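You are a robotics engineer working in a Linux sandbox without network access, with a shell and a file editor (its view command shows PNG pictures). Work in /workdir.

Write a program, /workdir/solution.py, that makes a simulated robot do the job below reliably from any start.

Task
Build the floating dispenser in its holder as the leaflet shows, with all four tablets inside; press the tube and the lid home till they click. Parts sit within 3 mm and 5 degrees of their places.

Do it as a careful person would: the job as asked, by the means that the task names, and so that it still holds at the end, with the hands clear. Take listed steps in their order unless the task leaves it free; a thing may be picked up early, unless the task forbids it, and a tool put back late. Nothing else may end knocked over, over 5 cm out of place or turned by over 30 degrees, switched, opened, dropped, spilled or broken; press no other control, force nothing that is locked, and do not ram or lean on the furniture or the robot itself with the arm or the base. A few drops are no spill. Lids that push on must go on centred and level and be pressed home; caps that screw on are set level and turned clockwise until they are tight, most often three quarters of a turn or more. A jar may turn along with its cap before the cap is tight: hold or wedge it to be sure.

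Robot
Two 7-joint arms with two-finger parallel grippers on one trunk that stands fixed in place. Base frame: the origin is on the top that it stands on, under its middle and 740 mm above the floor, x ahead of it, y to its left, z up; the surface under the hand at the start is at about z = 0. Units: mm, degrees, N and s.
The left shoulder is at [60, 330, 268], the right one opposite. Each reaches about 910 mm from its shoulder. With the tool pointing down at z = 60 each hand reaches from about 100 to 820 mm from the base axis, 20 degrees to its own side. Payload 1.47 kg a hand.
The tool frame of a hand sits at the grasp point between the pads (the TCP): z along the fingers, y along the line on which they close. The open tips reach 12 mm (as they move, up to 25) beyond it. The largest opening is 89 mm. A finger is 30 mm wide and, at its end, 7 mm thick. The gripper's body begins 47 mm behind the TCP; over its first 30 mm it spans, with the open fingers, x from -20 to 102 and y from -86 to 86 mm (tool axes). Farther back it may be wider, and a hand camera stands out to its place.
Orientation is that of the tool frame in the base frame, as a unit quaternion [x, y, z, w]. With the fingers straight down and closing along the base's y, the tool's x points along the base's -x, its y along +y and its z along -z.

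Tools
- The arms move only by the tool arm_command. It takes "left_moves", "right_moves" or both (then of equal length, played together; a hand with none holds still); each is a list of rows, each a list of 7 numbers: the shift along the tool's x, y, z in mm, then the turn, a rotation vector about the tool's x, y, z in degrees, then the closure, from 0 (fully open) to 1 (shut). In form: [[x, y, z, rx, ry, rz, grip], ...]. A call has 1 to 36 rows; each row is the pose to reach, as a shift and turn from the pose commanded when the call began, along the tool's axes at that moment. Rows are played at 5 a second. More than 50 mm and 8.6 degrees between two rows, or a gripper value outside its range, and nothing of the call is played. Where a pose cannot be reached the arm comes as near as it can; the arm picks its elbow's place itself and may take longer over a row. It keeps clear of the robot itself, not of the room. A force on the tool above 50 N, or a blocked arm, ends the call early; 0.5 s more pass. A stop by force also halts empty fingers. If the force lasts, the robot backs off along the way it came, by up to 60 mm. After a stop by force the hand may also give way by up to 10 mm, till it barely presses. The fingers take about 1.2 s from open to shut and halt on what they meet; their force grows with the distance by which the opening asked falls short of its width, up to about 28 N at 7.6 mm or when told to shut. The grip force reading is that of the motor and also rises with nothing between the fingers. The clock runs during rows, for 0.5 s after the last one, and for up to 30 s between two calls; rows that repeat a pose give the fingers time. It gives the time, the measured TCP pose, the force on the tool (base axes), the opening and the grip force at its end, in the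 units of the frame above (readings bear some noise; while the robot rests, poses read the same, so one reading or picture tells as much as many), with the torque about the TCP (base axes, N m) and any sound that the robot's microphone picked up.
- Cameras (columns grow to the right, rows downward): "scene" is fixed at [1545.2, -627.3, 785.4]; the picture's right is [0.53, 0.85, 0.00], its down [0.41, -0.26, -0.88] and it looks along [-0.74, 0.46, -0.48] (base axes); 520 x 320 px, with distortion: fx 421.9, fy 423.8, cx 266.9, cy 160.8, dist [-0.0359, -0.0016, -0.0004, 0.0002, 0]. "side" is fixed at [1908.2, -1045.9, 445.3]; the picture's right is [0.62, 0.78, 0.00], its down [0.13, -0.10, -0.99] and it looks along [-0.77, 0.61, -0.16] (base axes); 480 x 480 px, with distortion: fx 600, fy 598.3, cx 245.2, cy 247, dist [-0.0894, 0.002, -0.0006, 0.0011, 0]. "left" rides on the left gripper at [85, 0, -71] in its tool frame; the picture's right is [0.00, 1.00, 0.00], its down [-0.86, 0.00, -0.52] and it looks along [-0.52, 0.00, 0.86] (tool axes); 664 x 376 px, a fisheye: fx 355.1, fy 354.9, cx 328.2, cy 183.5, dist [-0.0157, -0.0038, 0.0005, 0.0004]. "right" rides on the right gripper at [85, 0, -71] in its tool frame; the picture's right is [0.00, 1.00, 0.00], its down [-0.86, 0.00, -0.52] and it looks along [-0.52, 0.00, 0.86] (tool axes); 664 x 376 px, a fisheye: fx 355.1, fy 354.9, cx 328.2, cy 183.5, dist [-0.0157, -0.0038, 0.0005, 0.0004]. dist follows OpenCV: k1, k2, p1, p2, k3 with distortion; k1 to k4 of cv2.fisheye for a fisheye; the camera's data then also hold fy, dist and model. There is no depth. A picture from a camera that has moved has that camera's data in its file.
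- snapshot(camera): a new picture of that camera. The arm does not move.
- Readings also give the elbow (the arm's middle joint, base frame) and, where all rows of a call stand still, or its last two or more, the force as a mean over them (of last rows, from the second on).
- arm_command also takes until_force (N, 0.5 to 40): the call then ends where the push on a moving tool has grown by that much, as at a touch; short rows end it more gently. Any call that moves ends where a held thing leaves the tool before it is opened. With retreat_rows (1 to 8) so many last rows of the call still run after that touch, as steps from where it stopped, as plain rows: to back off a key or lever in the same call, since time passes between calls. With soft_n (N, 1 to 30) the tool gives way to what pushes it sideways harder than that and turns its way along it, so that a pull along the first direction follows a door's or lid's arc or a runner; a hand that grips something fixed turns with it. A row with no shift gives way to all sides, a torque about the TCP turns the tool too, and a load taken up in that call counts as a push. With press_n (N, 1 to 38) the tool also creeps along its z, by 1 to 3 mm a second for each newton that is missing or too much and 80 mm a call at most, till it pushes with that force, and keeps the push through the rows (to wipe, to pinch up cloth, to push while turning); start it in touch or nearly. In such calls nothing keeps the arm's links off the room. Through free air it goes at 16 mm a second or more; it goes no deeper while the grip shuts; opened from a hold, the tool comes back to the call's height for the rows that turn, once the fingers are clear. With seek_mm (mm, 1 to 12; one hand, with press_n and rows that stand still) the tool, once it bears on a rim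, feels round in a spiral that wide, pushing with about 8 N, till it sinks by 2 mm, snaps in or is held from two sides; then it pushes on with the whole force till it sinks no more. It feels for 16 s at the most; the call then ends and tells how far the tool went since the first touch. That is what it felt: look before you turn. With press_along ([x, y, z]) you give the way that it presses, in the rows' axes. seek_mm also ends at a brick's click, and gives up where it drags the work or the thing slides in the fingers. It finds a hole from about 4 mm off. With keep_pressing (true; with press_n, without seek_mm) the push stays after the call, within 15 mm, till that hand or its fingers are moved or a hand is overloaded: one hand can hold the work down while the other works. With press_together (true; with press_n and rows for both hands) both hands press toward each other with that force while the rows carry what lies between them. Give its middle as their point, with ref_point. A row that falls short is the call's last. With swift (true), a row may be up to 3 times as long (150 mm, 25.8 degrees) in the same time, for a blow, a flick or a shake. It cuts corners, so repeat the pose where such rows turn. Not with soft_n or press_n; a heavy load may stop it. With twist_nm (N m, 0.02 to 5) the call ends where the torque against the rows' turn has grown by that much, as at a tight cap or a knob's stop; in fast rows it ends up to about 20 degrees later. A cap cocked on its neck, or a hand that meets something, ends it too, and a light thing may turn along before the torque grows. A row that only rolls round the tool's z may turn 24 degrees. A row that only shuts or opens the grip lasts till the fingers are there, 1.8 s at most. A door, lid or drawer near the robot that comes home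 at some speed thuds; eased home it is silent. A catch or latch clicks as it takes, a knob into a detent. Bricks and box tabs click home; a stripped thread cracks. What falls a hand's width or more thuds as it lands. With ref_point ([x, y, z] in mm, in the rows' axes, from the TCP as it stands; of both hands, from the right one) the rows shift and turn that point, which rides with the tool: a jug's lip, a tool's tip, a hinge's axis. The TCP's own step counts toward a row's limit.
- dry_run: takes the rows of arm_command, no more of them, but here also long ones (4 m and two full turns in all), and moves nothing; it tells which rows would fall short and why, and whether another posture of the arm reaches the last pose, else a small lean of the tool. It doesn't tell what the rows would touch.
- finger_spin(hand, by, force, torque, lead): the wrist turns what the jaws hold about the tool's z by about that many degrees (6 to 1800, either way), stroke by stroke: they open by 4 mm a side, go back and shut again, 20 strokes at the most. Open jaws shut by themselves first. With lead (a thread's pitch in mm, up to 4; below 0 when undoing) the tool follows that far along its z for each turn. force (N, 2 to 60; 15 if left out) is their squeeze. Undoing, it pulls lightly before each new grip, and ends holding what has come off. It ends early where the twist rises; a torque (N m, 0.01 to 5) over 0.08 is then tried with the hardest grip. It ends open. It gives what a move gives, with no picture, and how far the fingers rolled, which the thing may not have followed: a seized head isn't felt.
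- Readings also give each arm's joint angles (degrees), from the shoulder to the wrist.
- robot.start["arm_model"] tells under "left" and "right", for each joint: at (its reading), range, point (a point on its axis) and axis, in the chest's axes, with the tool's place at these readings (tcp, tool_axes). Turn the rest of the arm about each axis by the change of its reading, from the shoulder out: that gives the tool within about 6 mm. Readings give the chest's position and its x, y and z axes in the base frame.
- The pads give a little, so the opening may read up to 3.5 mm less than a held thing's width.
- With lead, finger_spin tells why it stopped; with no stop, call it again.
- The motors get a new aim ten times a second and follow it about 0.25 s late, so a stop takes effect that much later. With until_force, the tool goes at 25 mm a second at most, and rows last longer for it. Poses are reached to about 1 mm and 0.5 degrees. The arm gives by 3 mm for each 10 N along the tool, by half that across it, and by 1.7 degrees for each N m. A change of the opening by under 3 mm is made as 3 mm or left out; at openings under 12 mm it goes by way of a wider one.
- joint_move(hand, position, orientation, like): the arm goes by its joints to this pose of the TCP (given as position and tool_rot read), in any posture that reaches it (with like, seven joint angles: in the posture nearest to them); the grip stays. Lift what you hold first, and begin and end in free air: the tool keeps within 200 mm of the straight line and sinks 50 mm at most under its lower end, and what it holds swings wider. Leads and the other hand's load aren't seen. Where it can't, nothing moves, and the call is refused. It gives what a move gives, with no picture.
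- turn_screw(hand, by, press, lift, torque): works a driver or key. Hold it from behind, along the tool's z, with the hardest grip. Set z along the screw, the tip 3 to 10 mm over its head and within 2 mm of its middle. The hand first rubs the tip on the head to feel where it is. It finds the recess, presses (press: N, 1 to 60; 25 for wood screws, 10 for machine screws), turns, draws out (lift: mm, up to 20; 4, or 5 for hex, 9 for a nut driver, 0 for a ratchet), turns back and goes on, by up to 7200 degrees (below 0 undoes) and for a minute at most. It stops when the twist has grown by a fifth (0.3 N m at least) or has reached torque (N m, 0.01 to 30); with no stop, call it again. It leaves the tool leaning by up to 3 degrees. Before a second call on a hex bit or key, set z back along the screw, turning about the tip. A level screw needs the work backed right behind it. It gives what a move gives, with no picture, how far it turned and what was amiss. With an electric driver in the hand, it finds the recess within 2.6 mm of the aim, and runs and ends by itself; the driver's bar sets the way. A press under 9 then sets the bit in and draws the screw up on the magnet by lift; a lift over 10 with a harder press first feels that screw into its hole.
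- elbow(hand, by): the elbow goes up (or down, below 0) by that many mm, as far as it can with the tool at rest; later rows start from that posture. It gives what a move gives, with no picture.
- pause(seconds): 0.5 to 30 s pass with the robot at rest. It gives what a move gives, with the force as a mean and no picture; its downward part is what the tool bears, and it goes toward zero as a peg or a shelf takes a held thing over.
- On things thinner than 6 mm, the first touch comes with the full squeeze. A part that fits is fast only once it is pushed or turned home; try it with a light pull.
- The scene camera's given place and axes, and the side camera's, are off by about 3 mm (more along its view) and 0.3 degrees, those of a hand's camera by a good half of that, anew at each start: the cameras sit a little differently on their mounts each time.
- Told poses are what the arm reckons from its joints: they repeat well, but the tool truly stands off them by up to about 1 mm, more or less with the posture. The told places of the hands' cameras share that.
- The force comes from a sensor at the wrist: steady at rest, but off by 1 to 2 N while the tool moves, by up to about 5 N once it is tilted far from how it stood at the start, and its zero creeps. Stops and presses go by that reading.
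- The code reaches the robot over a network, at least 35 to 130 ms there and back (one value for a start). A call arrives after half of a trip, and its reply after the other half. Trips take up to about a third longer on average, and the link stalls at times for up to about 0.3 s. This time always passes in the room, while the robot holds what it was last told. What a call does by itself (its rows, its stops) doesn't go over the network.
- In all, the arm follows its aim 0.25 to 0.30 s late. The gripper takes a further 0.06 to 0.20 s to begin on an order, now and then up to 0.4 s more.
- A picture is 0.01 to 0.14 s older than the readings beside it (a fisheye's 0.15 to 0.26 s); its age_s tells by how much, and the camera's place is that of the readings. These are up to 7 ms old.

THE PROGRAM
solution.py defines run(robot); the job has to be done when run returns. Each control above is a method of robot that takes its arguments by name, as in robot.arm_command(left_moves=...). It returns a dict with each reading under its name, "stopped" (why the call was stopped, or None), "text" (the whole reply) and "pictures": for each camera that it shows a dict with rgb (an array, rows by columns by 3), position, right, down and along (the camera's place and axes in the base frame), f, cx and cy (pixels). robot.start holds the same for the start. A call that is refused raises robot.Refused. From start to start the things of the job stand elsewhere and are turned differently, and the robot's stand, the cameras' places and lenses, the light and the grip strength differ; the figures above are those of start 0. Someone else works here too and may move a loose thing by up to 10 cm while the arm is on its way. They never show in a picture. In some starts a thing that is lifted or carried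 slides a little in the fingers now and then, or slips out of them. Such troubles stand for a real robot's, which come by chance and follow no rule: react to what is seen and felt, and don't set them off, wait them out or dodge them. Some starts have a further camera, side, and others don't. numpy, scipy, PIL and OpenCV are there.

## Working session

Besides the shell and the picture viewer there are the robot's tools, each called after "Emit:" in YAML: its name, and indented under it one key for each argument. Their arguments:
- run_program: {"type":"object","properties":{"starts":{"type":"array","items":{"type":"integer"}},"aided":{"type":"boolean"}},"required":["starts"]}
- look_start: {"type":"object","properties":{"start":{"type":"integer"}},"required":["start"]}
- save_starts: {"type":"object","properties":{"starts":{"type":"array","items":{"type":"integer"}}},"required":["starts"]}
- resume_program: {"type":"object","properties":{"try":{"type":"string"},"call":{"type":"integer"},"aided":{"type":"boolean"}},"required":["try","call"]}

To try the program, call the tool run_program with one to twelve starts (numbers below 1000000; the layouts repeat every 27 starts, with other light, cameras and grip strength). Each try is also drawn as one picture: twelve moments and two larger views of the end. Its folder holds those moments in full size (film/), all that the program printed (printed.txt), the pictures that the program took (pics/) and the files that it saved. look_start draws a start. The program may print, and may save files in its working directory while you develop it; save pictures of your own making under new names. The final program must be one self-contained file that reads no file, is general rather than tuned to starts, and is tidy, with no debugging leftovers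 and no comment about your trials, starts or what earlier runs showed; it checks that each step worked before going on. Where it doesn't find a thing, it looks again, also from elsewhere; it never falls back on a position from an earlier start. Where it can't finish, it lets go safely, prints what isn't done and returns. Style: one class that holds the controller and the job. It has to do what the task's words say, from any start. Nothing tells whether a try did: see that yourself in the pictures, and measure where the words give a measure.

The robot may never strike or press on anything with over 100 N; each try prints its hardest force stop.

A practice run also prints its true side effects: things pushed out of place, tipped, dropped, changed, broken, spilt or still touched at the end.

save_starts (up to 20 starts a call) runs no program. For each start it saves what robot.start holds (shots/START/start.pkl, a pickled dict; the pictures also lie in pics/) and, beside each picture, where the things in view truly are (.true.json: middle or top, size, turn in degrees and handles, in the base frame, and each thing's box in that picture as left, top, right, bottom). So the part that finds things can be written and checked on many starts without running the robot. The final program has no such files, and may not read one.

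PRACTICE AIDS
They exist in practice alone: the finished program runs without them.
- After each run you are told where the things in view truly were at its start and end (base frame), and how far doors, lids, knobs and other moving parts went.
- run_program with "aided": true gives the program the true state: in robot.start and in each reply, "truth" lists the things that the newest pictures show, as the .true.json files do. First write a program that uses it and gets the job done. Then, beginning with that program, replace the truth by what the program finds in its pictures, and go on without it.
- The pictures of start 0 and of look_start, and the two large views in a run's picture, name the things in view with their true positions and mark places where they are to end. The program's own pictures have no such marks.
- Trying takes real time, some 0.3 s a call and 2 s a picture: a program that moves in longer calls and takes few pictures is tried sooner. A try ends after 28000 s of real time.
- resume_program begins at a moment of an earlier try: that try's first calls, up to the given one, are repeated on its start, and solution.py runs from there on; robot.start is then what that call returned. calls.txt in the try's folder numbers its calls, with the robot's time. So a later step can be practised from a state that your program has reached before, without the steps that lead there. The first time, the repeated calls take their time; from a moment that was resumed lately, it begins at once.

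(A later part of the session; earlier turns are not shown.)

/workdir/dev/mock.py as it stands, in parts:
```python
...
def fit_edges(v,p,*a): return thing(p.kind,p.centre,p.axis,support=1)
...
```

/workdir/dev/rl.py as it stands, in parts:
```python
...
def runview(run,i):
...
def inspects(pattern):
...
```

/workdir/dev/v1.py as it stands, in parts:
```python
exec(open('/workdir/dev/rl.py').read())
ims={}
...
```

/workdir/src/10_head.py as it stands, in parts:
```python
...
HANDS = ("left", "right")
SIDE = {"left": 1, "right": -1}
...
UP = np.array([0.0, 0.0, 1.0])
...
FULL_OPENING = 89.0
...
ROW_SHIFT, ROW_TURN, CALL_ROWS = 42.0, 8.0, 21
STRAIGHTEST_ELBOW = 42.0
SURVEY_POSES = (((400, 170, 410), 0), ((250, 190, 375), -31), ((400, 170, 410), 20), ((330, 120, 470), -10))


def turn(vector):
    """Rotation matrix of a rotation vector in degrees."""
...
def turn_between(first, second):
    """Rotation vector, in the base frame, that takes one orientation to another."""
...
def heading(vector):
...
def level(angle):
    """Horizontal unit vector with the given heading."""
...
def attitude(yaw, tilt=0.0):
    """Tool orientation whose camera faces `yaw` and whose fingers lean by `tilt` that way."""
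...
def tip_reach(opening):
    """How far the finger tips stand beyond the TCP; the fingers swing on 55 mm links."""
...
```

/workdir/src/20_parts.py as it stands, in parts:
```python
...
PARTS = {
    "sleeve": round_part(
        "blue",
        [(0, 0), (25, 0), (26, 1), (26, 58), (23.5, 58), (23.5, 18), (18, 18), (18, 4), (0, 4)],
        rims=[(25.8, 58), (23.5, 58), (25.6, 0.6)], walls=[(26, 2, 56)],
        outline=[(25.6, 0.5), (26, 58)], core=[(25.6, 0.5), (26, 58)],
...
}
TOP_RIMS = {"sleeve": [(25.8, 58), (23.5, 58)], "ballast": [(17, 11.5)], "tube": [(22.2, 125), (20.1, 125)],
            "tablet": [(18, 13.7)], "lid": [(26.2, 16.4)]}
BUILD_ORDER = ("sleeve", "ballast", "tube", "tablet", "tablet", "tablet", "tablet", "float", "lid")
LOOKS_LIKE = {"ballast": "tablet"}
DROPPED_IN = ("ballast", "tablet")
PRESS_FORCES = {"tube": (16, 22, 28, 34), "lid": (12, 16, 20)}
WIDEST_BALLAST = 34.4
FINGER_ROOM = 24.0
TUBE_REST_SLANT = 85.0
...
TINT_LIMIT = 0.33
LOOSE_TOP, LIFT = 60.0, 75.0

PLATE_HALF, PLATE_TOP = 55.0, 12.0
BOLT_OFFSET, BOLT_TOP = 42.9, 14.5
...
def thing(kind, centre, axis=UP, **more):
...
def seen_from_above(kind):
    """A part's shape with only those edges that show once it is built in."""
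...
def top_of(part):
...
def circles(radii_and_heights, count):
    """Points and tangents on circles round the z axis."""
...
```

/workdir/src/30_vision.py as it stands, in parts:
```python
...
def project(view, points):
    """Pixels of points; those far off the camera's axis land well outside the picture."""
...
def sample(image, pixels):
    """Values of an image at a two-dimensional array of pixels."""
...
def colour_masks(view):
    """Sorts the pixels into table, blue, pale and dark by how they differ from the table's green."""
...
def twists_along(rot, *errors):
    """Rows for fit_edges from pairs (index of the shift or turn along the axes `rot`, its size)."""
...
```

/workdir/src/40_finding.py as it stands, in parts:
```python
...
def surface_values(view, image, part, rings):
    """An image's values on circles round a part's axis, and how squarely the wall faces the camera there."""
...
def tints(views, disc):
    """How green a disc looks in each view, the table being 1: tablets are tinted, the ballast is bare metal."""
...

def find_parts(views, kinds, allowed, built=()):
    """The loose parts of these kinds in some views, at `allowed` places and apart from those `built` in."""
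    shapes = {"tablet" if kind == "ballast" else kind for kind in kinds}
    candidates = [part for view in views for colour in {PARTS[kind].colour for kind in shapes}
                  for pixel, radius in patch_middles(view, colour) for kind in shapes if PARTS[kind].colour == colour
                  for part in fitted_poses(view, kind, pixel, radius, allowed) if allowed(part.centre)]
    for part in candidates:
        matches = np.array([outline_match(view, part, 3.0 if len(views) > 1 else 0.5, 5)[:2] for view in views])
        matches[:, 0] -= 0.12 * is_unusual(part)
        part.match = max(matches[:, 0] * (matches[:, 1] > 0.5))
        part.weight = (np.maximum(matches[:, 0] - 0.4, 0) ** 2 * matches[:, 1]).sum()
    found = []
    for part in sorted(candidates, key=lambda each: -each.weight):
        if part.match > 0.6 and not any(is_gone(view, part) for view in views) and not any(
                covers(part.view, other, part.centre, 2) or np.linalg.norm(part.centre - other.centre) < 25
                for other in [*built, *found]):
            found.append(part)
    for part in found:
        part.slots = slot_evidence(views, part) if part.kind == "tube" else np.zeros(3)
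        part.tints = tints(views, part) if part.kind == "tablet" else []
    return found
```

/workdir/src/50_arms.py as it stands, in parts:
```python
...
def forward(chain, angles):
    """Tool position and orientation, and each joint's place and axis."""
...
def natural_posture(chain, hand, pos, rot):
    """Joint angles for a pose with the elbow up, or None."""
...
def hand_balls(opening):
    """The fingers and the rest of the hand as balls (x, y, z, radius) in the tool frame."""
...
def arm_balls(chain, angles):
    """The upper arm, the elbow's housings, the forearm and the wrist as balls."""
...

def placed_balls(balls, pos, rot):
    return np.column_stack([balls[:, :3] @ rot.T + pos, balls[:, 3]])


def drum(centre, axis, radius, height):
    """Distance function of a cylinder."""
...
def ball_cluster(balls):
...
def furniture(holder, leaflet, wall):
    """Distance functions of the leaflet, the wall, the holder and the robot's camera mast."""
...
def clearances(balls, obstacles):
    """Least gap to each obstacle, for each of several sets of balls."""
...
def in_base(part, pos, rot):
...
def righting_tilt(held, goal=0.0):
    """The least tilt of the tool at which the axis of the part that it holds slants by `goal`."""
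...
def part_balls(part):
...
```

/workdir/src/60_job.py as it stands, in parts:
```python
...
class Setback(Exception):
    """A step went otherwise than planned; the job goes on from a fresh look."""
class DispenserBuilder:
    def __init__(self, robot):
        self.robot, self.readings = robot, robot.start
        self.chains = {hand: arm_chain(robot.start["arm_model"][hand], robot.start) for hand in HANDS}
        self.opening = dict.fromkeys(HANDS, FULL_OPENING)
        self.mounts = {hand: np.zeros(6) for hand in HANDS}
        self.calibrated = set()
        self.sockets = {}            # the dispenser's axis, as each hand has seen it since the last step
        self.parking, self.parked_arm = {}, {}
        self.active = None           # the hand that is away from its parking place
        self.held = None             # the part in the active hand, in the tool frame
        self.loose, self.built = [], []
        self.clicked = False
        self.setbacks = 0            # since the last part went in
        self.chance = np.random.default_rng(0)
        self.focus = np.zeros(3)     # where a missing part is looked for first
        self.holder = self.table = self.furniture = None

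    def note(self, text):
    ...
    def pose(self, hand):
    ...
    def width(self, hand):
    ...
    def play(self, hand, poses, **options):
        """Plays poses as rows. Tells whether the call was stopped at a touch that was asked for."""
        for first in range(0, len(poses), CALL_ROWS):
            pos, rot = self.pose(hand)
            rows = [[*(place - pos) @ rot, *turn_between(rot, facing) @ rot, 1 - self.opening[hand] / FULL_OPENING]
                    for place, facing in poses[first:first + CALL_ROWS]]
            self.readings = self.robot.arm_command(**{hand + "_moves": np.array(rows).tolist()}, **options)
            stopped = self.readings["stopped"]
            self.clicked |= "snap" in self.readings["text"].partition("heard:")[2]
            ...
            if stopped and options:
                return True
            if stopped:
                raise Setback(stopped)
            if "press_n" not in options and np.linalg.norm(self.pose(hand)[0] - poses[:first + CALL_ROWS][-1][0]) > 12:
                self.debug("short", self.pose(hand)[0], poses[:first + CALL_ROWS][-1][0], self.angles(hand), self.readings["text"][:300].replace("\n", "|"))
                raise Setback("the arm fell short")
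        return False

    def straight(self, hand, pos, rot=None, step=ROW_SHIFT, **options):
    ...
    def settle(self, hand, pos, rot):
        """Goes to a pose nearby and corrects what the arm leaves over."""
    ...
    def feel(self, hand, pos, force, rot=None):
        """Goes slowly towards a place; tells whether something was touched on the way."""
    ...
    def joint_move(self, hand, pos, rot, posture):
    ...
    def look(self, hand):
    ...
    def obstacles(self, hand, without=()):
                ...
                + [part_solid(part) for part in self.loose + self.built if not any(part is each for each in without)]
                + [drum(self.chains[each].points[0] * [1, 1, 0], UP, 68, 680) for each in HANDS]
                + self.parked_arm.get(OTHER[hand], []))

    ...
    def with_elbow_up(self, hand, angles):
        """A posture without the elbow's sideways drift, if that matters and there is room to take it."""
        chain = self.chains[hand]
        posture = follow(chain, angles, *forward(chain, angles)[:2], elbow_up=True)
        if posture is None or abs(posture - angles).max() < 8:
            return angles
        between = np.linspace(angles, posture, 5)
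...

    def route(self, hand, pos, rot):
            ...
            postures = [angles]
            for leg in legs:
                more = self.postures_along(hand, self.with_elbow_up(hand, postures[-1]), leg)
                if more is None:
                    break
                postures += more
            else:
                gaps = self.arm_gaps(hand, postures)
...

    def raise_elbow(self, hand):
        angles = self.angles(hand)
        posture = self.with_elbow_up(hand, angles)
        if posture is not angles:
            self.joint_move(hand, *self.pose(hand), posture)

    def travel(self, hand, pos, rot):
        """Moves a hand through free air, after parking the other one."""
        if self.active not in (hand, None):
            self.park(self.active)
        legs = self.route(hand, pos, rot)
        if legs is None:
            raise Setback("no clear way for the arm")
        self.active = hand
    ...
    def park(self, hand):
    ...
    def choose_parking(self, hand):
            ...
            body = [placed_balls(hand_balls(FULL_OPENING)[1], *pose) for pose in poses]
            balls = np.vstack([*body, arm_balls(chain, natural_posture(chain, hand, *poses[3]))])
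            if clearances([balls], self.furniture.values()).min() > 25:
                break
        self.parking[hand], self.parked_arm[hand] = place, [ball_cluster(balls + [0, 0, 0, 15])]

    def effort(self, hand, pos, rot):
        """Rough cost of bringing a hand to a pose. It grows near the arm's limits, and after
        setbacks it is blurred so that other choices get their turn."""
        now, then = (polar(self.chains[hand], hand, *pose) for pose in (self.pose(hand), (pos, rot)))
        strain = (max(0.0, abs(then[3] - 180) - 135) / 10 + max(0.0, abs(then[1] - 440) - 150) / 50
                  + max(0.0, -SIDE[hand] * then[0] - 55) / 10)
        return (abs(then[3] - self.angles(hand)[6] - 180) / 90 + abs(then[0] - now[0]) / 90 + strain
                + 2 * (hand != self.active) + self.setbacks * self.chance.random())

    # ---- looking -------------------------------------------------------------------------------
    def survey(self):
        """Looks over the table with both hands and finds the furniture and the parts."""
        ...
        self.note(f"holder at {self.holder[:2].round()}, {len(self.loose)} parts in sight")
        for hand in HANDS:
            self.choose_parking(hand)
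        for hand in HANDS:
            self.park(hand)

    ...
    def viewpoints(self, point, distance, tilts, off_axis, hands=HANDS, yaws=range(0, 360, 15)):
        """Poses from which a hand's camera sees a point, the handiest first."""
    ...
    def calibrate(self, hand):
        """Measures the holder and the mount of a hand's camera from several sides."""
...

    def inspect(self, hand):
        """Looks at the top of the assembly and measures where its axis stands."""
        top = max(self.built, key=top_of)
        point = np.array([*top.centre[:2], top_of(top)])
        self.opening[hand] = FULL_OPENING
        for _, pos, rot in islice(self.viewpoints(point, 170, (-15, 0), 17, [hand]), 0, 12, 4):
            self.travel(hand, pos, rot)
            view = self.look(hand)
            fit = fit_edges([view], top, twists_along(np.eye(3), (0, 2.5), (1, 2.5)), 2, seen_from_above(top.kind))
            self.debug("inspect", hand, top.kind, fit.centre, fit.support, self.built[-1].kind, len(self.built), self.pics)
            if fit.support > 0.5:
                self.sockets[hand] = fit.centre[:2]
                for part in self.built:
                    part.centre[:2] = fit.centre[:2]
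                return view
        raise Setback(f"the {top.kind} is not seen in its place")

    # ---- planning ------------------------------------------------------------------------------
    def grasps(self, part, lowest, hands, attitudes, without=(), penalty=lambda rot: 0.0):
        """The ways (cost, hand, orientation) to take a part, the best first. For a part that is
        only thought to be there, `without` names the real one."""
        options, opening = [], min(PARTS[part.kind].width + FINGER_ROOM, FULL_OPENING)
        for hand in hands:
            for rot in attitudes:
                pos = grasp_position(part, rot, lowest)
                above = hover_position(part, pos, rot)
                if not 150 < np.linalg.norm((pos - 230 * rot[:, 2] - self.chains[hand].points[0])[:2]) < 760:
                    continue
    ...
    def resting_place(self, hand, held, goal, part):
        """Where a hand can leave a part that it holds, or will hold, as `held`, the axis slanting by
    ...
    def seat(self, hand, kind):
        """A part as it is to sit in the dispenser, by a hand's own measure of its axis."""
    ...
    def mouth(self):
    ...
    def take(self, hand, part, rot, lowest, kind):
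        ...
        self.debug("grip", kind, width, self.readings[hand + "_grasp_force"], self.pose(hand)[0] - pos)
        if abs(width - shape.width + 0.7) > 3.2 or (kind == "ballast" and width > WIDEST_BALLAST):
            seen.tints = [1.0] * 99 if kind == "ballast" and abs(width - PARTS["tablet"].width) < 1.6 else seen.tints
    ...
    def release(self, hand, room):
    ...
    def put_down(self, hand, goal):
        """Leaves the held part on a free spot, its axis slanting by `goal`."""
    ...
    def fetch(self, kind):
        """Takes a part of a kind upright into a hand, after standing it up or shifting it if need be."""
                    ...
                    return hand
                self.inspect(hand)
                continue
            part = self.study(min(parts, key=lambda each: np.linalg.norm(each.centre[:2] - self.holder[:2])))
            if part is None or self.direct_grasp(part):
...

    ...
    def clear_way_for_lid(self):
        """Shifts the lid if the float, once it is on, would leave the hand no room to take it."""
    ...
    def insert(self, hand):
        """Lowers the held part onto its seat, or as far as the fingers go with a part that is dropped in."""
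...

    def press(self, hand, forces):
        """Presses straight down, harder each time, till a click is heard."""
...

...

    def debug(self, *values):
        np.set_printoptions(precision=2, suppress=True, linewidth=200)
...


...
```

View /workdir/dev/a.png

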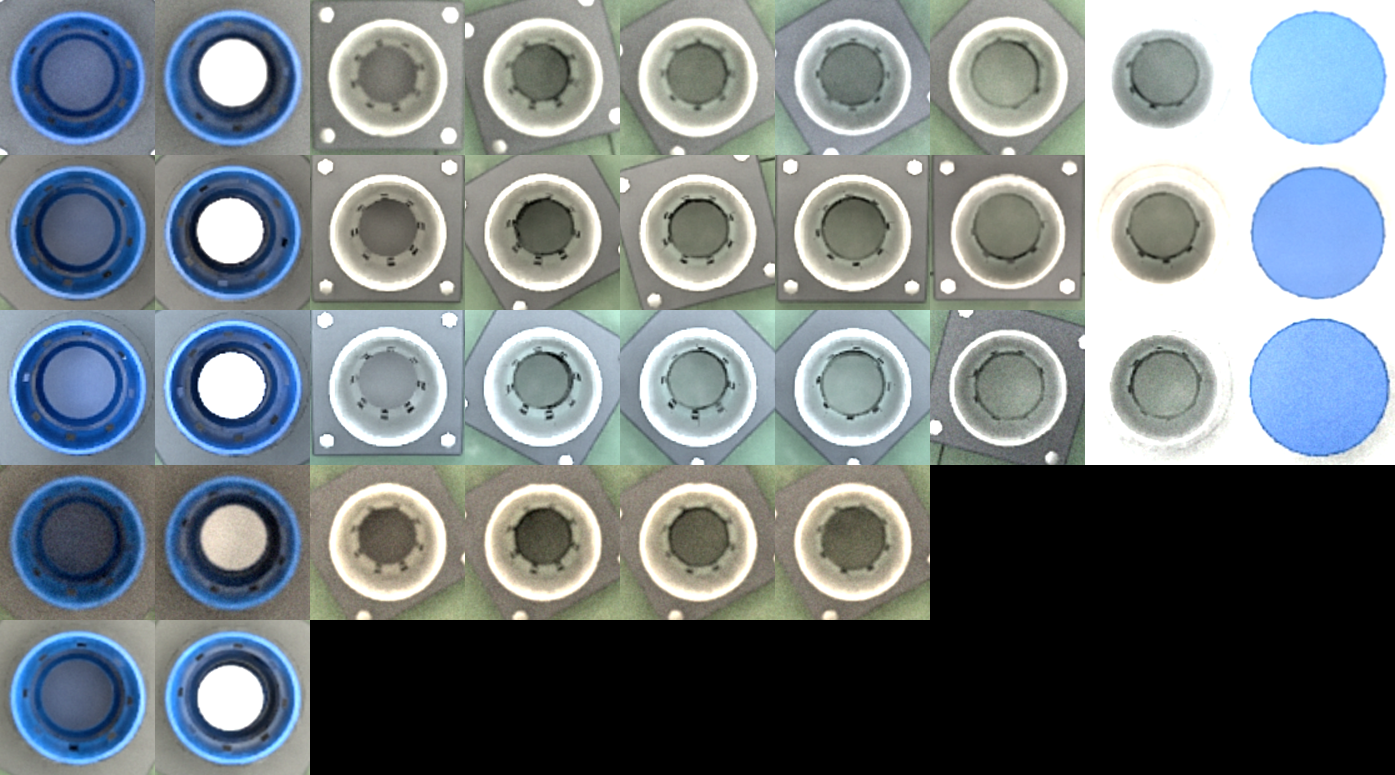

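```bash
cd /workdir && cat > dev/v2.py <<'E'
exec(open('/workdir/dev/rl.py').read())
import matplotlib; matplotlib.use('Agg'); import matplotlib.pyplot as plt
R=list(inspects('01[78]*')); runs=sorted({r[0] for r in R if r[2]>3})
fig,ax=plt.subplots(2,len(runs),figsize=(14,7))
for run,i,n,c in R:
    if not 3<=n<=7: continue
    v=runview(run,i); Z=np.arange(-20,130,2.)
    P=circles([(20.1,z) for z in Z],72)[0].reshape(len(Z),72,3)+c*[1,1,0]
    L=np.log(sample(v.smooth,project(v,P))+4)
    prof=np.median(L.mean(-1),1); k=runs.index(run)
    ax[0,k].plot(Z,prof,label=str(n-3)); ax[1,k].plot(Z,np.gradient(prof))
    if n>3:
        t=thing('tablet',[*c[:2],42+16*(n-4)])
        f=fit_edges([v],t,twists_along(np.eye(3),(0,1.2),(1,1.2),(2,12)),3,seen_from_above('tablet'))
        print(run,n-3,f.centre-t.centre,round(f.support,2),v.pos-c*[1,1,0])
ax[0,0].legend(); [a.grid() for a in ax.ravel()]; plt.tight_layout(); plt.savefig('/workdir/dev/a.png',dpi=90)
E
python dev/v2.py
```

```text
Traceback (most recent call last):
  File "/workdir/dev/v2.py", line 2, in <module>
    import matplotlib; matplotlib.use('Agg'); import matplotlib.pyplot as plt
    ^^^^^^^^^^^^^^^^^
ModuleNotFoundError: No module named 'matplotlib'
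```

View /workdir/dev/a.png

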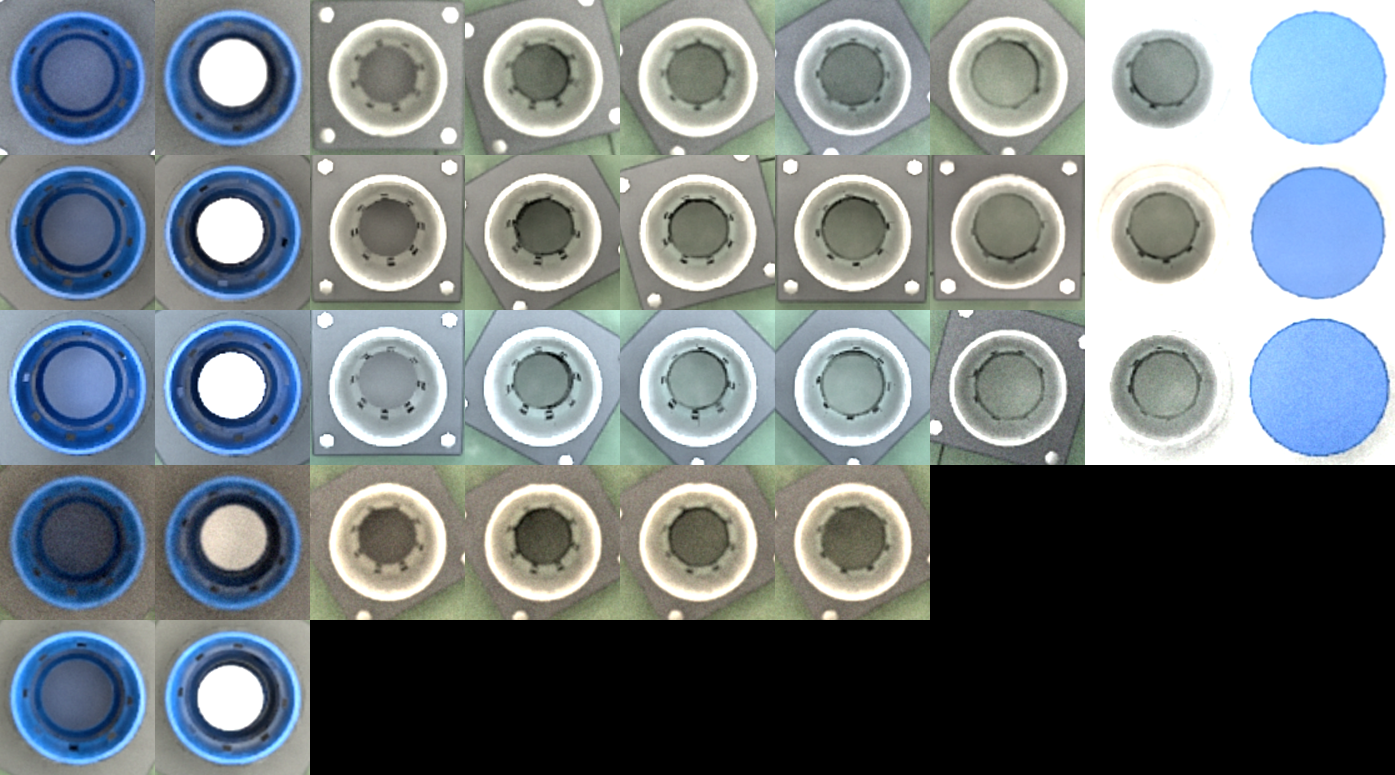

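```bash
cd /workdir && cat > dev/v2.py <<'E'
exec(open('/workdir/dev/rl.py').read())
for run,i,n,c in inspects(sys.argv[1]):
    if not 3<=n<=8: continue
    v=runview(run,i); Z=np.arange(-10,120,2.); out=[]
    for rad in (18,):
        P=circles([(rad,z) for z in Z],72)[0].reshape(len(Z),72,3)+c*[1,1,0]
        L=np.log(sample(v.smooth,project(v,P))+4).mean(-1)
        g=np.gradient(L,axis=0); k=g.argmax(0)
        out+=[np.median(Z[k]), Z[np.median(g,1).argmax()], Z[g.mean(1).argmax()]]
    t=thing('tablet',[*c[:2],42+16*(min(max(n,4),7)-4)])
    f=fit_edges([v],t,twists_along(np.eye(3),(0,1.2),(1,1.2),(2,12)),3,seen_from_above('tablet'))
    print(run,n-3,out,'fit',f.centre-t.centre,round(f.support,2),tints([v],t))
E
python dev/v2.py '01[78]*' | sed 's/np.float[0-9]*//g'
```

```text
018_start2 0 [(54.0), (54.0), (54.0)] fit [ 0.25 -0.13  2.92] 0.89 [(0.15753554)]
018_start2 1 [(50.0), (48.0), (50.0)] fit [ 0.45 -0.25  4.74] 0.86 [(0.5278164)]
018_start2 2 [(68.0), (68.0), (70.0)] fit [0.64 0.33 2.99] 0.94 [(0.5191231)]
018_start2 3 [(80.0), (78.0), (78.0)] fit [ 0.5   0.34 -1.34] 0.85 [(0.50292015)]
018_start2 3 [(78.0), (78.0), (78.0)] fit [ 0.29  0.58 -1.67] 0.86 [(0.45159578)]
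018_start2 4 [(98.0), (102.0), (96.0)] fit [ 1.01 -0.39 -1.37] 0.85 [(0.40947884)]
018_start2 4 [(98.0), (104.0), (102.0)] fit [ 1.17 -0.57 -0.63] 0.9 [(0.47794846)]
018_start2 5 [(100.0), (104.0), (104.0)] fit [ 1.15 -0.47 -0.59] 0.85 [(0.48252892)]
018_start2 5 [(100.0), (108.0), (100.0)] fit [ 1.2  -0.5  -1.46] 0.86 [(0.39644426)]
018_start3 0 [(52.0), (52.0), (50.0)] fit [-0.18 -0.11  3.85] 0.86 [(0.13345742)]
018_start3 1 [(52.0), (50.0), (50.0)] fit [0.03 0.34 7.18] 0.86 [(0.520821)]
018_start3 2 [(60.0), (64.0), (62.0)] fit [0.11 0.08 0.17] 0.96 [(0.5064081)]
018_start3 3 [(78.0), (78.0), (74.0)] fit [-0.12  0.34 -1.44] 0.83 [(0.5049547)]
018_start3 4 [(98.0), (104.0), (104.0)] fit [1.15 0.08 1.27] 0.89 [(0.47854203)]
018_start3 4 [(98.0), (94.0), (90.0)] fit [ 0.85  0.29 -1.19] 0.86 [(0.4633994)]
018_start3 5 [(99.0), (92.0), (98.0)] fit [ 1.15  0.13 -1.09] 0.83 [(0.46005803)]
018_start5 0 [(60.0), (52.0), (70.0)] fit [-0.34  0.26  4.9 ] 0.85 [(0.08909298)]
018_start5 1 [(54.0), (48.0), (48.0)] fit [-0.76 -0.03  7.86] 0.89 [(0.4498201)]
018_start5 2 [(70.0), (74.0), (72.0)] fit [-1.16  0.3   0.47] 0.82 [(0.4572376)]
018_start5 3 [(84.0), (88.0), (86.0)] fit [-0.25 -0.75  4.46] 0.76 [(0.44783735)]
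018_start5 4 [(98.0), (104.0), (102.0)] fit [ -0.96  -0.57 -12.1 ] 0.68 [(0.44259727)]
018_start5 4 [(98.0), (98.0), (100.0)] fit [-0.35 -0.55 -0.05] 0.81 [(0.43261036)]
018_start5 5 [(96.0), (96.0), (98.0)] fit [-0.05 -0.68  0.11] 0.83 [(0.45918298)]
018_start6 0 [(46.0), (50.0), (46.0)] fit [-0.23  0.11  1.23] 0.92 [(0.17682008)]
018_start6 1 [(44.0), (42.0), (48.0)] fit [ 0.05 -0.07  2.82] 0.9 [(0.53281915)]
018_start6 2 [(57.0), (64.0), (62.0)] fit [ 0.26 -0.3  -0.72] 1.0 [(0.5287894)]
018_start6 3 [(78.0), (76.0), (78.0)] fit [ 0.41 -0.2  -1.62] 0.81 [(0.53268933)]
```

```bash
cd /workdir && cat > dev/v2.py <<'E'
exec(open('/workdir/dev/rl.py').read())
def lev(v,c,mode):
    Z=np.arange(10,125,1.)
    P=circles([(18,z) for z in Z],72)[0].reshape(len(Z),72,3)+c*[1,1,0]
    L=np.log(sample(v.smooth,project(v,P)).mean(-1)+4)
    L=ndimage.gaussian_filter1d(L,1,axis=1,mode='wrap')
    g=ndimage.gaussian_filter1d(L,2,axis=0,order=1); k=Z[g.argmax(0)]
    a=np.linspace(0,2*np.pi,72,endpoint=False); A=np.c_[np.ones(72),np.cos(a),np.sin(a)]
    if mode==0: return np.median(k)
    if mode==1: return np.median(k+np.roll(k,36))/2
    if mode==2: return least_squares(lambda x:A@x-k,[np.median(k),0,0],loss='cauchy',f_scale=3).x[0]
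    if mode==3: return np.percentile(k+np.roll(k,36),25)/2
E_={}
for run,i,n,c in inspects(sys.argv[1]):
    if not 3<n<=8: continue
    v=runview(run,i); e=[lev(v,c,m)-(47.7+16*(min(n,7)-4)) for m in range(4)]
    print(run,n-3,np.round(e,1))
E
python dev/v2.py '01[78]*' | sort -k2,2 -s
```

```text
018_start2 1 [3.8 4.3 3.2 1.3]
018_start3 1 [4.8 4.3 2.9 1. ]
018_start5 1 [6.3 5.5 4.7 2.3]
018_start6 1 [-1.7 -2.5 -3.6 -5.7]
018_start2 2 [ 1.3 -0.7 -0.5 -3.2]
018_start3 2 [-1.7 -3.  -3.1 -4.2]
018_start5 2 [7.8 2.5 0.5 0.3]
018_start6 2 [-3.7 -6.5 -6.3 -9.7]
018_start2 3 [-0.2 -2.5 -3.5 -4.3]
018_start2 3 [-2.2 -3.5 -3.7 -4.7]
018_start3 3 [-1.2 -3.2 -3.9 -5.2]
018_start5 3 [ 3.3  4.8  1.8 -0.7]
018_start6 3 [-2.7 -3.2 -7.7 -8.3]
018_start2 4 [ 2.8 -0.7 -0.7 -1.7]
018_start2 4 [ 3.3 -4.5 -4.4 -8.7]
018_start3 4 [ 3.3 -4.2 -4.6 -6.2]
018_start3 4 [ 3.3  1.   0.8 -1.2]
018_start5 4 [ 2.8 -3.5 -3.8 -6.2]
018_start5 4 [ 4.3 -1.2 -1.  -2.7]
018_start2 5 [ 3.8 -3.7 -4.  -6.7]
018_start2 5 [ 3.3 -1.7 -1.5 -3.3]
018_start3 5 [3.8 2.3 1.1 0.5]
018_start5 5 [ 2.3 -2.5 -2.2 -3.7]
```

```bash
cd /workdir && cat > dev/v3.py <<'E'
exec(open('/workdir/dev/rl.py').read())
FACES={"sleeve": (24.7, 58), "ballast": (9, 13), "tube": (21.1, 125), "tablet": (9, 16), "float": (45, 21.8), "lid": (14, 17)}
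TOP_RIMS['float']=[(67.6,14)]
res={}
for run,i,n,c in inspects(sys.argv[1]):
    v=runview(run,i)
    for k in (n-1,n):
        if k>8 or BUILD_ORDER[k]=='tablet': continue
        kind=BUILD_ORDER[k]; s=PARTS[kind]; p=thing(kind,[*c[:2],s.seat+s.height/2])
        f=fit_edges([v],p,twists_along(np.eye(3),(0,1.5),(1,1.5)),2,seen_from_above(kind))
        ring=[np.array(FACES[kind])-[0,s.height/2]]; M=colour_masks(v)
        sh=surface_values(v,M[s.colour].astype(np.float32),f,ring)[0].mean(); li=surface_values(v,M['light'],f,ring)[0].mean()
        res.setdefault((kind,k<n),[]).append(f'{f.support:.2f}/{sh:.2f}/{li:.1f}')
for k in sorted(res): print(k,*res[k])
E
python dev/v3.py '01[78]*'
```

```text
('ballast', False) 1.00/0.00/-0.3 1.00/0.00/-0.4 1.00/0.00/-0.1 0.65/0.00/-0.7 0.57/0.00/-0.6
('ballast', True) 0.43/1.00/0.7 0.33/1.00/0.8 0.68/1.00/0.7 0.64/1.00/1.0 0.31/1.00/0.3 0.54/1.00/0.5
('float', False) 0.02/0.00/-0.1 0.00/0.02/-0.0 0.03/0.08/-0.1 0.00/0.00/-0.1 0.03/0.04/-0.1 0.11/0.01/-0.1
('float', True) 0.54/1.00/0.8 0.51/1.00/0.7 0.53/1.00/0.7 0.58/1.00/0.8
('lid', False) 0.50/0.00/-0.0 0.51/0.00/-0.2 0.33/0.00/-0.2 0.54/0.00/-0.1
('lid', True) 1.00/1.00/0.2 1.00/1.00/0.1 0.51/1.00/0.2
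('sleeve', True) 1.00/1.00/0.1 1.00/1.00/0.1 0.94/1.00/0.3 1.00/1.00/-0.0 1.00/1.00/0.1
('tube', False) 0.24/0.08/-0.2 0.26/0.25/-0.1 0.28/0.10/-0.1 0.22/0.27/-0.1 0.23/0.08/-0.2 0.24/0.08/-0.2
('tube', True) 0.94/1.00/0.6 0.91/1.00/0.8 0.70/1.00/0.8 0.95/1.00/0.7
```

```bash
cd /workdir && cp -r src /tmp/src_v1 && python - <<'E'
import re
def sub(path, old, new, count=1):
    s=open(path).read(); assert s.count(old)>=1,(path,old); assert count!=1 or s.count(old)==1,(path,old,s.count(old)); open(path,'w').write(s.replace(old,new))
P,V,F,A,J=['src/%s.py'%n for n in ('20_parts','30_vision','40_finding','50_arms','60_job')]
sub(P,'''TOP_RIMS = {"sleeve": [(25.8, 58), (23.5, 58)], "ballast": [(17, 11.5)], "tube": [(22.2, 125), (20.1, 125)],
            "tablet": [(18, 13.7)], "lid": [(26.2, 16.4)]}
''','''# What shows from above once a part is built in: its edges, and a circle on its upper face.
TOP_RIMS = {"sleeve": [(25.8, 58), (23.5, 58)], "tube": [(22.2, 125), (20.1, 125)], "float": [(68.2, 14)],
            "lid": [(26.2, 16.4)]}
TOP_FACES = {"sleeve": (24.7, 58), "ballast": (9, 13), "tube": (21.1, 125), "float": (45, 21.8), "lid": (14, 17)}
''')
sub(P,'''WIDEST_BALLAST''','''PRESSING_OPENING = 35.0
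WIDEST_BALLAST''')
sub(F,'''def find_parts(views''','''def stack_height(view, tablet):
    """How high the top tablet in the tube reaches, by how large its dark disc looks from above."""
    heights = np.arange(10.0, 135.0)
    rings = circles([(PARTS["tablet"].radius, height) for height in heights], 72)[0] + tablet.centre * [1, 1, 0]
    light = sample(colour_masks(view)["light"], project(view, rings).reshape(len(heights), 72, 2))
    light = ndimage.gaussian_filter1d(light, 1, axis=1, mode="wrap")
    edge = heights[ndimage.gaussian_filter1d(light, 2, axis=0, order=1).argmax(0)]
    return np.median(edge + np.roll(edge, 36)) / 2 + 2.3


def is_seated(view, part):
    """Whether a view from above shows a part in its place in the dispenser."""
    shape = PARTS[part.kind]
    if part.kind == "tablet":
        return min(tints([view], part), default=1.0) > TINT_LIMIT - 0.05 and stack_height(view, part) > top_of(part) - 9
    colour = colour_masks(view)[shape.colour].astype(np.float32)
    face = surface_values(view, colour, part, [np.array(TOP_FACES[part.kind]) - [0.0, shape.height / 2]])[0]
    return face.sum() > 0.6 * len(face) and (part.kind in DROPPED_IN or fit_from_above(view, part).support > 0.3)


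def fit_from_above(view, part):
    return fit_edges([view], part, twists_along(np.eye(3), (0, 2.5), (1, 2.5)), 2, seen_from_above(part.kind))


def find_parts(views''')
sub(A,'''def placed_balls(''','''def shoulder_balls(chain, angles):
    """An arm's pedestal and the housings of its shoulder, with the room that the robot keeps round them."""
    _, _, points, axes = forward(chain, angles)
    return np.array([[*points[1] + along * axes[1], 95] for along in (-70, 0, 70)]
                    + [[*points[1][:2], height, PEDESTAL_RADIUS] for height in range(0, 240, 40)])


def placed_balls(''')
sub('src/10_head.py','STRAIGHTEST_ELBOW = 42.0\n','STRAIGHTEST_ELBOW = 42.0\nPEDESTAL_RADIUS = 78.0\n')

sub(J,'''        self.clicked = False
        self.setbacks = 0            # since the last part went in
''','''        self.unchecked = False       # the last of the built parts has not yet been seen in its place
        self.clicked = False         # since the last part went in
        self.setbacks = 0            # likewise
        self.silent = []             # parts that were pressed without a click
        self.barred = []             # poses at which a hand was held up
        self.refused = []            # postures from which the elbow could not be set right
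''')
sub(J,'''            if stopped:
                raise Setback(stopped)
            if "press_n" not in options and np.linalg.norm(self.pose(hand)[0] - poses[:first + CALL_ROWS][-1][0]) > 12:
                self.debug("short", self.pose(hand)[0], poses[:first + CALL_ROWS][-1][0], self.angles(hand), self.readings["text"][:300].replace("\\n", "|"))
                raise Setback("the arm fell short")
''','''            miss = np.linalg.norm(self.pose(hand)[0] - poses[:first + CALL_ROWS][-1][0])
            if stopped or (miss > 12 and "press_n" not in options):
                self.debug("short", hand, self.pose(hand)[0], poses[:first + CALL_ROWS][-1][0], self.angles(hand), self.readings["text"].splitlines()[-2][:200])
                self.barred += [(hand, *self.pose(hand)), (hand, *poses[-1])]
                raise Setback(stopped or "the arm fell short")
''')
sub(J,'''                + [drum(self.chains[each].points[0] * [1, 1, 0], UP, 68, 680) for each in HANDS]
''','''                + [drum(self.chains[hand].points[0] * [1, 1, 0], UP, PEDESTAL_RADIUS, 680)]
''')
sub(J,'''        if posture is None or abs(posture - angles).max() < 8:
''','''        if posture is None or abs(posture - angles).max() < 8 or any(abs(each - angles).max() < 4 for each in self.refused):
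''')
sub(J,'''    def raise_elbow(self, hand):
        angles = self.angles(hand)
        posture = self.with_elbow_up(hand, angles)
        if posture is not angles:
            self.joint_move(hand, *self.pose(hand), posture)
''','''    def raise_elbow(self, hand):
        """Sets the elbow right where that is due; tells whether the arm is now as planned."""
        angles = self.angles(hand)
        posture = self.with_elbow_up(hand, angles)
        try:
            if posture is not angles:
                self.joint_move(hand, *self.pose(hand), posture)
        except self.robot.Refused:
            self.debug("refused", hand, angles, posture)
            self.refused.append(angles)
            return False
        return True
''')
sub(J,'''        for leg in legs:
            self.raise_elbow(hand)
            self.play(hand, leg + leg[-1:])
        self.raise_elbow(hand)
''','''        for leg in legs:
            if not self.raise_elbow(hand):
                return self.travel(hand, pos, rot)
            self.play(hand, leg + leg[-1:])
        self.raise_elbow(hand)
''')
sub(J,'''            balls = np.vstack([*body, arm_balls(chain, natural_posture(chain, hand, *poses[3]))])
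            if clearances([balls], self.furniture.values()).min() > 25:
                break
        self.parking[hand], self.parked_arm[hand] = place, [ball_cluster(balls + [0, 0, 0, 15])]
''','''            posture = natural_posture(chain, hand, *poses[3])
            balls = np.vstack([*body, arm_balls(chain, posture)])
            if clearances([balls], self.furniture.values()).min() > 25:
                break
        self.parking[hand] = place
        self.parked_arm[hand] = [ball_cluster(np.vstack([balls + [0, 0, 0, 20], shoulder_balls(chain, posture)]))]
''')
sub(J,'''        """Rough cost of bringing a hand to a pose. It grows near the arm's limits, and after
        setbacks it is blurred so that other choices get their turn."""
''','''        """Rough cost of bringing a hand to a pose. It grows near the arm's limits and where the hand
        was held up before, and after setbacks it is blurred so that other choices get their turn."""
''')
sub(J,'''                  + max(0.0, -SIDE[hand] * then[0] - 55) / 10)
''','''                  + max(0.0, -SIDE[hand] * then[0] - 55) / 10)
        strain += 5 * sum(other == hand and np.linalg.norm(place - pos) < 100
                          and np.linalg.norm(turn_between(facing, rot)) < 35 for other, place, facing in self.barred)
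''')
s=open(J).read()
a=s.index('    def inspect(self, hand):'); b=s.index('    # ---- planning')
s=s[:a]+'''    def inspect(self, hand):
        """Looks down on the assembly and measures where its axis stands. Tells whether that
        worked and, if its newest part is unchecked, whether that is in its place."""
        top = max(self.built, key=top_of)
        point = np.array([*top.centre[:2], top_of(top)])
        self.opening[hand] = FULL_OPENING
        for _, pos, rot in islice(self.viewpoints(point, 135, (-15, 0), 17, [hand]), 0, 12, 4):
            self.travel(hand, pos, rot)
            view = self.look(hand)
            fit = fit_from_above(view, top)
            newest = thing(self.built[-1].kind, [*fit.centre[:2], self.built[-1].centre[2]])
            self.debug("inspect", hand, top.kind, fit.centre, fit.support, self.built[-1].kind, len(self.built), self.pics, is_seated(view, newest), *([float(stack_height(view, newest) - top_of(newest)), np.array(tints([view], newest))] if newest.kind == "tablet" else []))
            if fit.support > 0.45 and (not self.unchecked or is_seated(view, newest)):
                self.sockets[hand] = fit.centre[:2]
                for part in self.built:
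                    part.centre[:2] = fit.centre[:2]
                return True
        return False

    def find_axis(self, hand):
        """Has a hand measure where the next part is to go."""
        if not self.built:
            self.calibrate(hand)
        elif not self.inspect(hand):
            raise Setback("the dispenser is not seen as it should be")

'''+s[b:]
a=s.index('    def press(self, hand, forces):'); b=s.index('    def debug(')
s=s[:a]+'''    def press(self, hand, kind):
        """Presses straight down, harder each time, till a click is heard, and eases off."""
        for force in PRESS_FORCES[kind]:
            if not self.clicked:
                self.play(hand, [self.pose(hand)] * 5, press_n=force)
                self.debug("press", force, self.pose(hand)[0], self.readings[hand + "_wrist_force"], self.clicked)
        self.play(hand, [self.pose(hand)] * 5, press_n=2)
        self.debug("eased", self.pose(hand)[0], self.readings[hand + "_wrist_force"], self.clicked)

    def press_from_above(self, hand, part):
        """Presses a part home with the finger tips."""
        pos = part.centre + UP * (PARTS[part.kind].height / 2 + tip_reach(PRESSING_OPENING))
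        attitudes = [attitude(yaw) for yaw in range(0, 360, 15)]
        for _, _, rot in islice(self.grasps(part, PARTS[part.kind].height, [hand], attitudes, self.built), 1):
            self.opening[hand] = PRESSING_OPENING
            self.travel(hand, pos + 40 * UP, rot)
            self.settle(hand, pos + 20 * UP, rot)
            if self.feel(hand, pos - 5 * UP, 5.0):
                self.press(hand, part.kind)
            self.straight(hand, pos + 50 * UP, step=20)

    def build_in(self, hand):
        """Puts the held part into the dispenser and presses it home if it is one that clicks."""
        kind = self.held.kind
        self.insert(hand)
        if kind in PRESS_FORCES:
            self.press(hand, kind)
        if kind in DROPPED_IN:
            self.straight(hand, self.pose(hand)[0] + 1.2 * UP)
        self.count_in(self.seat(hand, kind))
        self.release(hand, 8.0 if kind in DROPPED_IN else 16.0)
        self.straight(hand, [*self.pose(hand)[0][:2], self.mouth() + 55], step=20)

    def count_in(self, part):
        self.built.append(part)
        self.sockets, self.unchecked = {}, True

    def check(self, hand):
        """Makes sure that the newest part is in its place and has clicked if it should."""
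        part = self.built[-1]
        if not self.inspect(hand):
            self.built.pop()
            self.unchecked = False
            raise Setback(f"the {part.kind} is not seen in its place")
        for _ in range(2):
            if part.kind in PRESS_FORCES and not self.clicked:
                self.press_from_above(hand, part)
                self.sockets = {}
        if part.kind in PRESS_FORCES and not self.clicked:
            self.silent.append(part.kind)
        self.note(f"the {part.kind} is in")
        self.unchecked, self.clicked, self.setbacks = False, False, 0

    def back_off(self, hand):
        """Draws a hand up into free air; each setback in a row tries it in another direction."""
        pos, rot = self.pose(hand)
        shoulder = min((chain.points[0] for chain in self.chains.values()), key=lambda each: np.linalg.norm(each - pos))
        way = UP + (-rot[:, 2], 0.0, level(heading(pos - shoulder)))[(self.setbacks - 1) % 3]
        floor = LOOSE_TOP
        if np.linalg.norm(pos[:2] - self.holder[:2]) < 120:
            way, floor = UP - rot[:, 2], self.mouth()
        balls = np.vstack([hand_balls(self.width(hand))[0]] + ([part_balls(self.held)] if self.held else []))
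        rise = floor + 20 - placed_balls(balls, pos, rot)[:, 2].min()
        self.straight(hand, pos + way / way[2] * max(rise, 0.0), step=20)

    def recover(self):
        """Gets the active hand empty and into free air after a setback."""
        hand = self.active
        if hand is None:
            return
        if self.held and self.width(hand) < PARTS[self.held.kind].width - 6:
            kind, self.focus, self.held = self.held.kind, self.pose(hand)[0] * [1, 1, 0], None
            if np.linalg.norm(self.focus[:2] - self.holder[:2]) < 90 and kind == BUILD_ORDER[len(self.built)]:
                self.count_in(self.seat(hand, kind))
        if self.held is None:
            self.opening[hand] = max(self.width(hand), self.opening[hand], 30.0)
        self.back_off(hand)
        if self.held:
            self.sockets = {}
            self.put_down(hand, self.resting_slant(hand))

    def resting_slant(self, hand):
        """The slant of the held part's axis at which it is easiest to put down, upright if that can be."""
        lying = TUBE_REST_SLANT if self.held.kind == "tube" else 90.0
        part = in_base(self.held, *self.pose(hand))
        goals = [goal for goal in (0.0, lying, 180.0) if abs(righting_tilt(self.held, goal)) < 88]
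        return next((goal for goal in goals if self.resting_place(hand, self.held, goal, part)), 0.0)

    def let_go(self):
        """Leaves the hands empty and out of the way; a part that can't be taken elsewhere is lowered where it is."""
        for self.setbacks in range(1, 7):
            try:
                if self.held and self.setbacks > 3:
                    self.feel(self.active, self.pose(self.active)[0] * [1, 1, 0], 4.0)
                    self.release(self.active, FINGER_ROOM)
                self.recover()
                if self.active:
                    self.park(self.active)
                return
            except (Setback, self.robot.Refused) as setback:
                self.note(f"setback: {setback}")

    # ---- the whole job -------------------------------------------------------------------------
    def advance(self):
        """Builds the next part in."""
        if self.setbacks:
            self.recover()
        if not self.unchecked:
            kind = BUILD_ORDER[len(self.built)]
            if kind == "float" and self.setbacks < 3:
                self.clear_way_for_lid()
            self.build_in(self.fetch(kind))
        self.check(self.active)

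    def run(self):
        try:
            self.survey()
            while self.unchecked or len(self.built) < len(BUILD_ORDER):
                try:
                    self.advance()
                except (Setback, self.robot.Refused) as setback:
                    self.note(f"setback: {setback}")
                    self.setbacks += 1
                    if self.setbacks > MOST_SETBACKS:
                        raise
        except (Setback, self.robot.Refused) as setback:
            print(f"Stopped: {setback}.")
        undone = [f"the {kind} is not in" for kind in BUILD_ORDER[len(self.built) - self.unchecked:]]
        undone += [f"the {kind} did not click" for kind in self.silent]
        self.let_go()
        print("Not done: " + "; ".join(undone) + "." if undone else "Done: the dispenser is built.")

'''+s[b:]
open(J,'w').write(s)
sub(J,'''        for hand in HANDS:
            self.park(hand)

    def is_open''','''        for hand in HANDS:
            self.park(hand)

    def is_open''')
sub(J,'''                self.inspect(hand)
                continue
''','''                self.find_axis(hand)
                continue
''')
sub(P,'LOOSE_TOP, LIFT = 60.0, 75.0\n','LOOSE_TOP, LIFT = 60.0, 75.0\nMOST_SETBACKS = 10\n')
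E
grep -n "calibrated\|sockets" src/60_job.py
```

```text
14:        self.calibrated = set()
15:        self.sockets = {}            # the dispenser's axis, as each hand has seen it since the last step
326:                self.sockets[hand], self.mounts[hand] = result[0][:2], result[1]
327:                self.calibrated.add(hand)
328:                self.debug("calibrated", hand, *result, len(views))
398:                self.sockets[hand] = fit.centre[:2]
432:        hands = [hand for hand in HANDS if hand in self.calibrated]
499:        return thing(kind, [*self.sockets[hand], shape.seat + below + shape.height / 2])
588:                if hand in self.sockets:
687:        self.sockets, self.unchecked = {}, True
699:                self.sockets = {}
730:            self.sockets = {}
```

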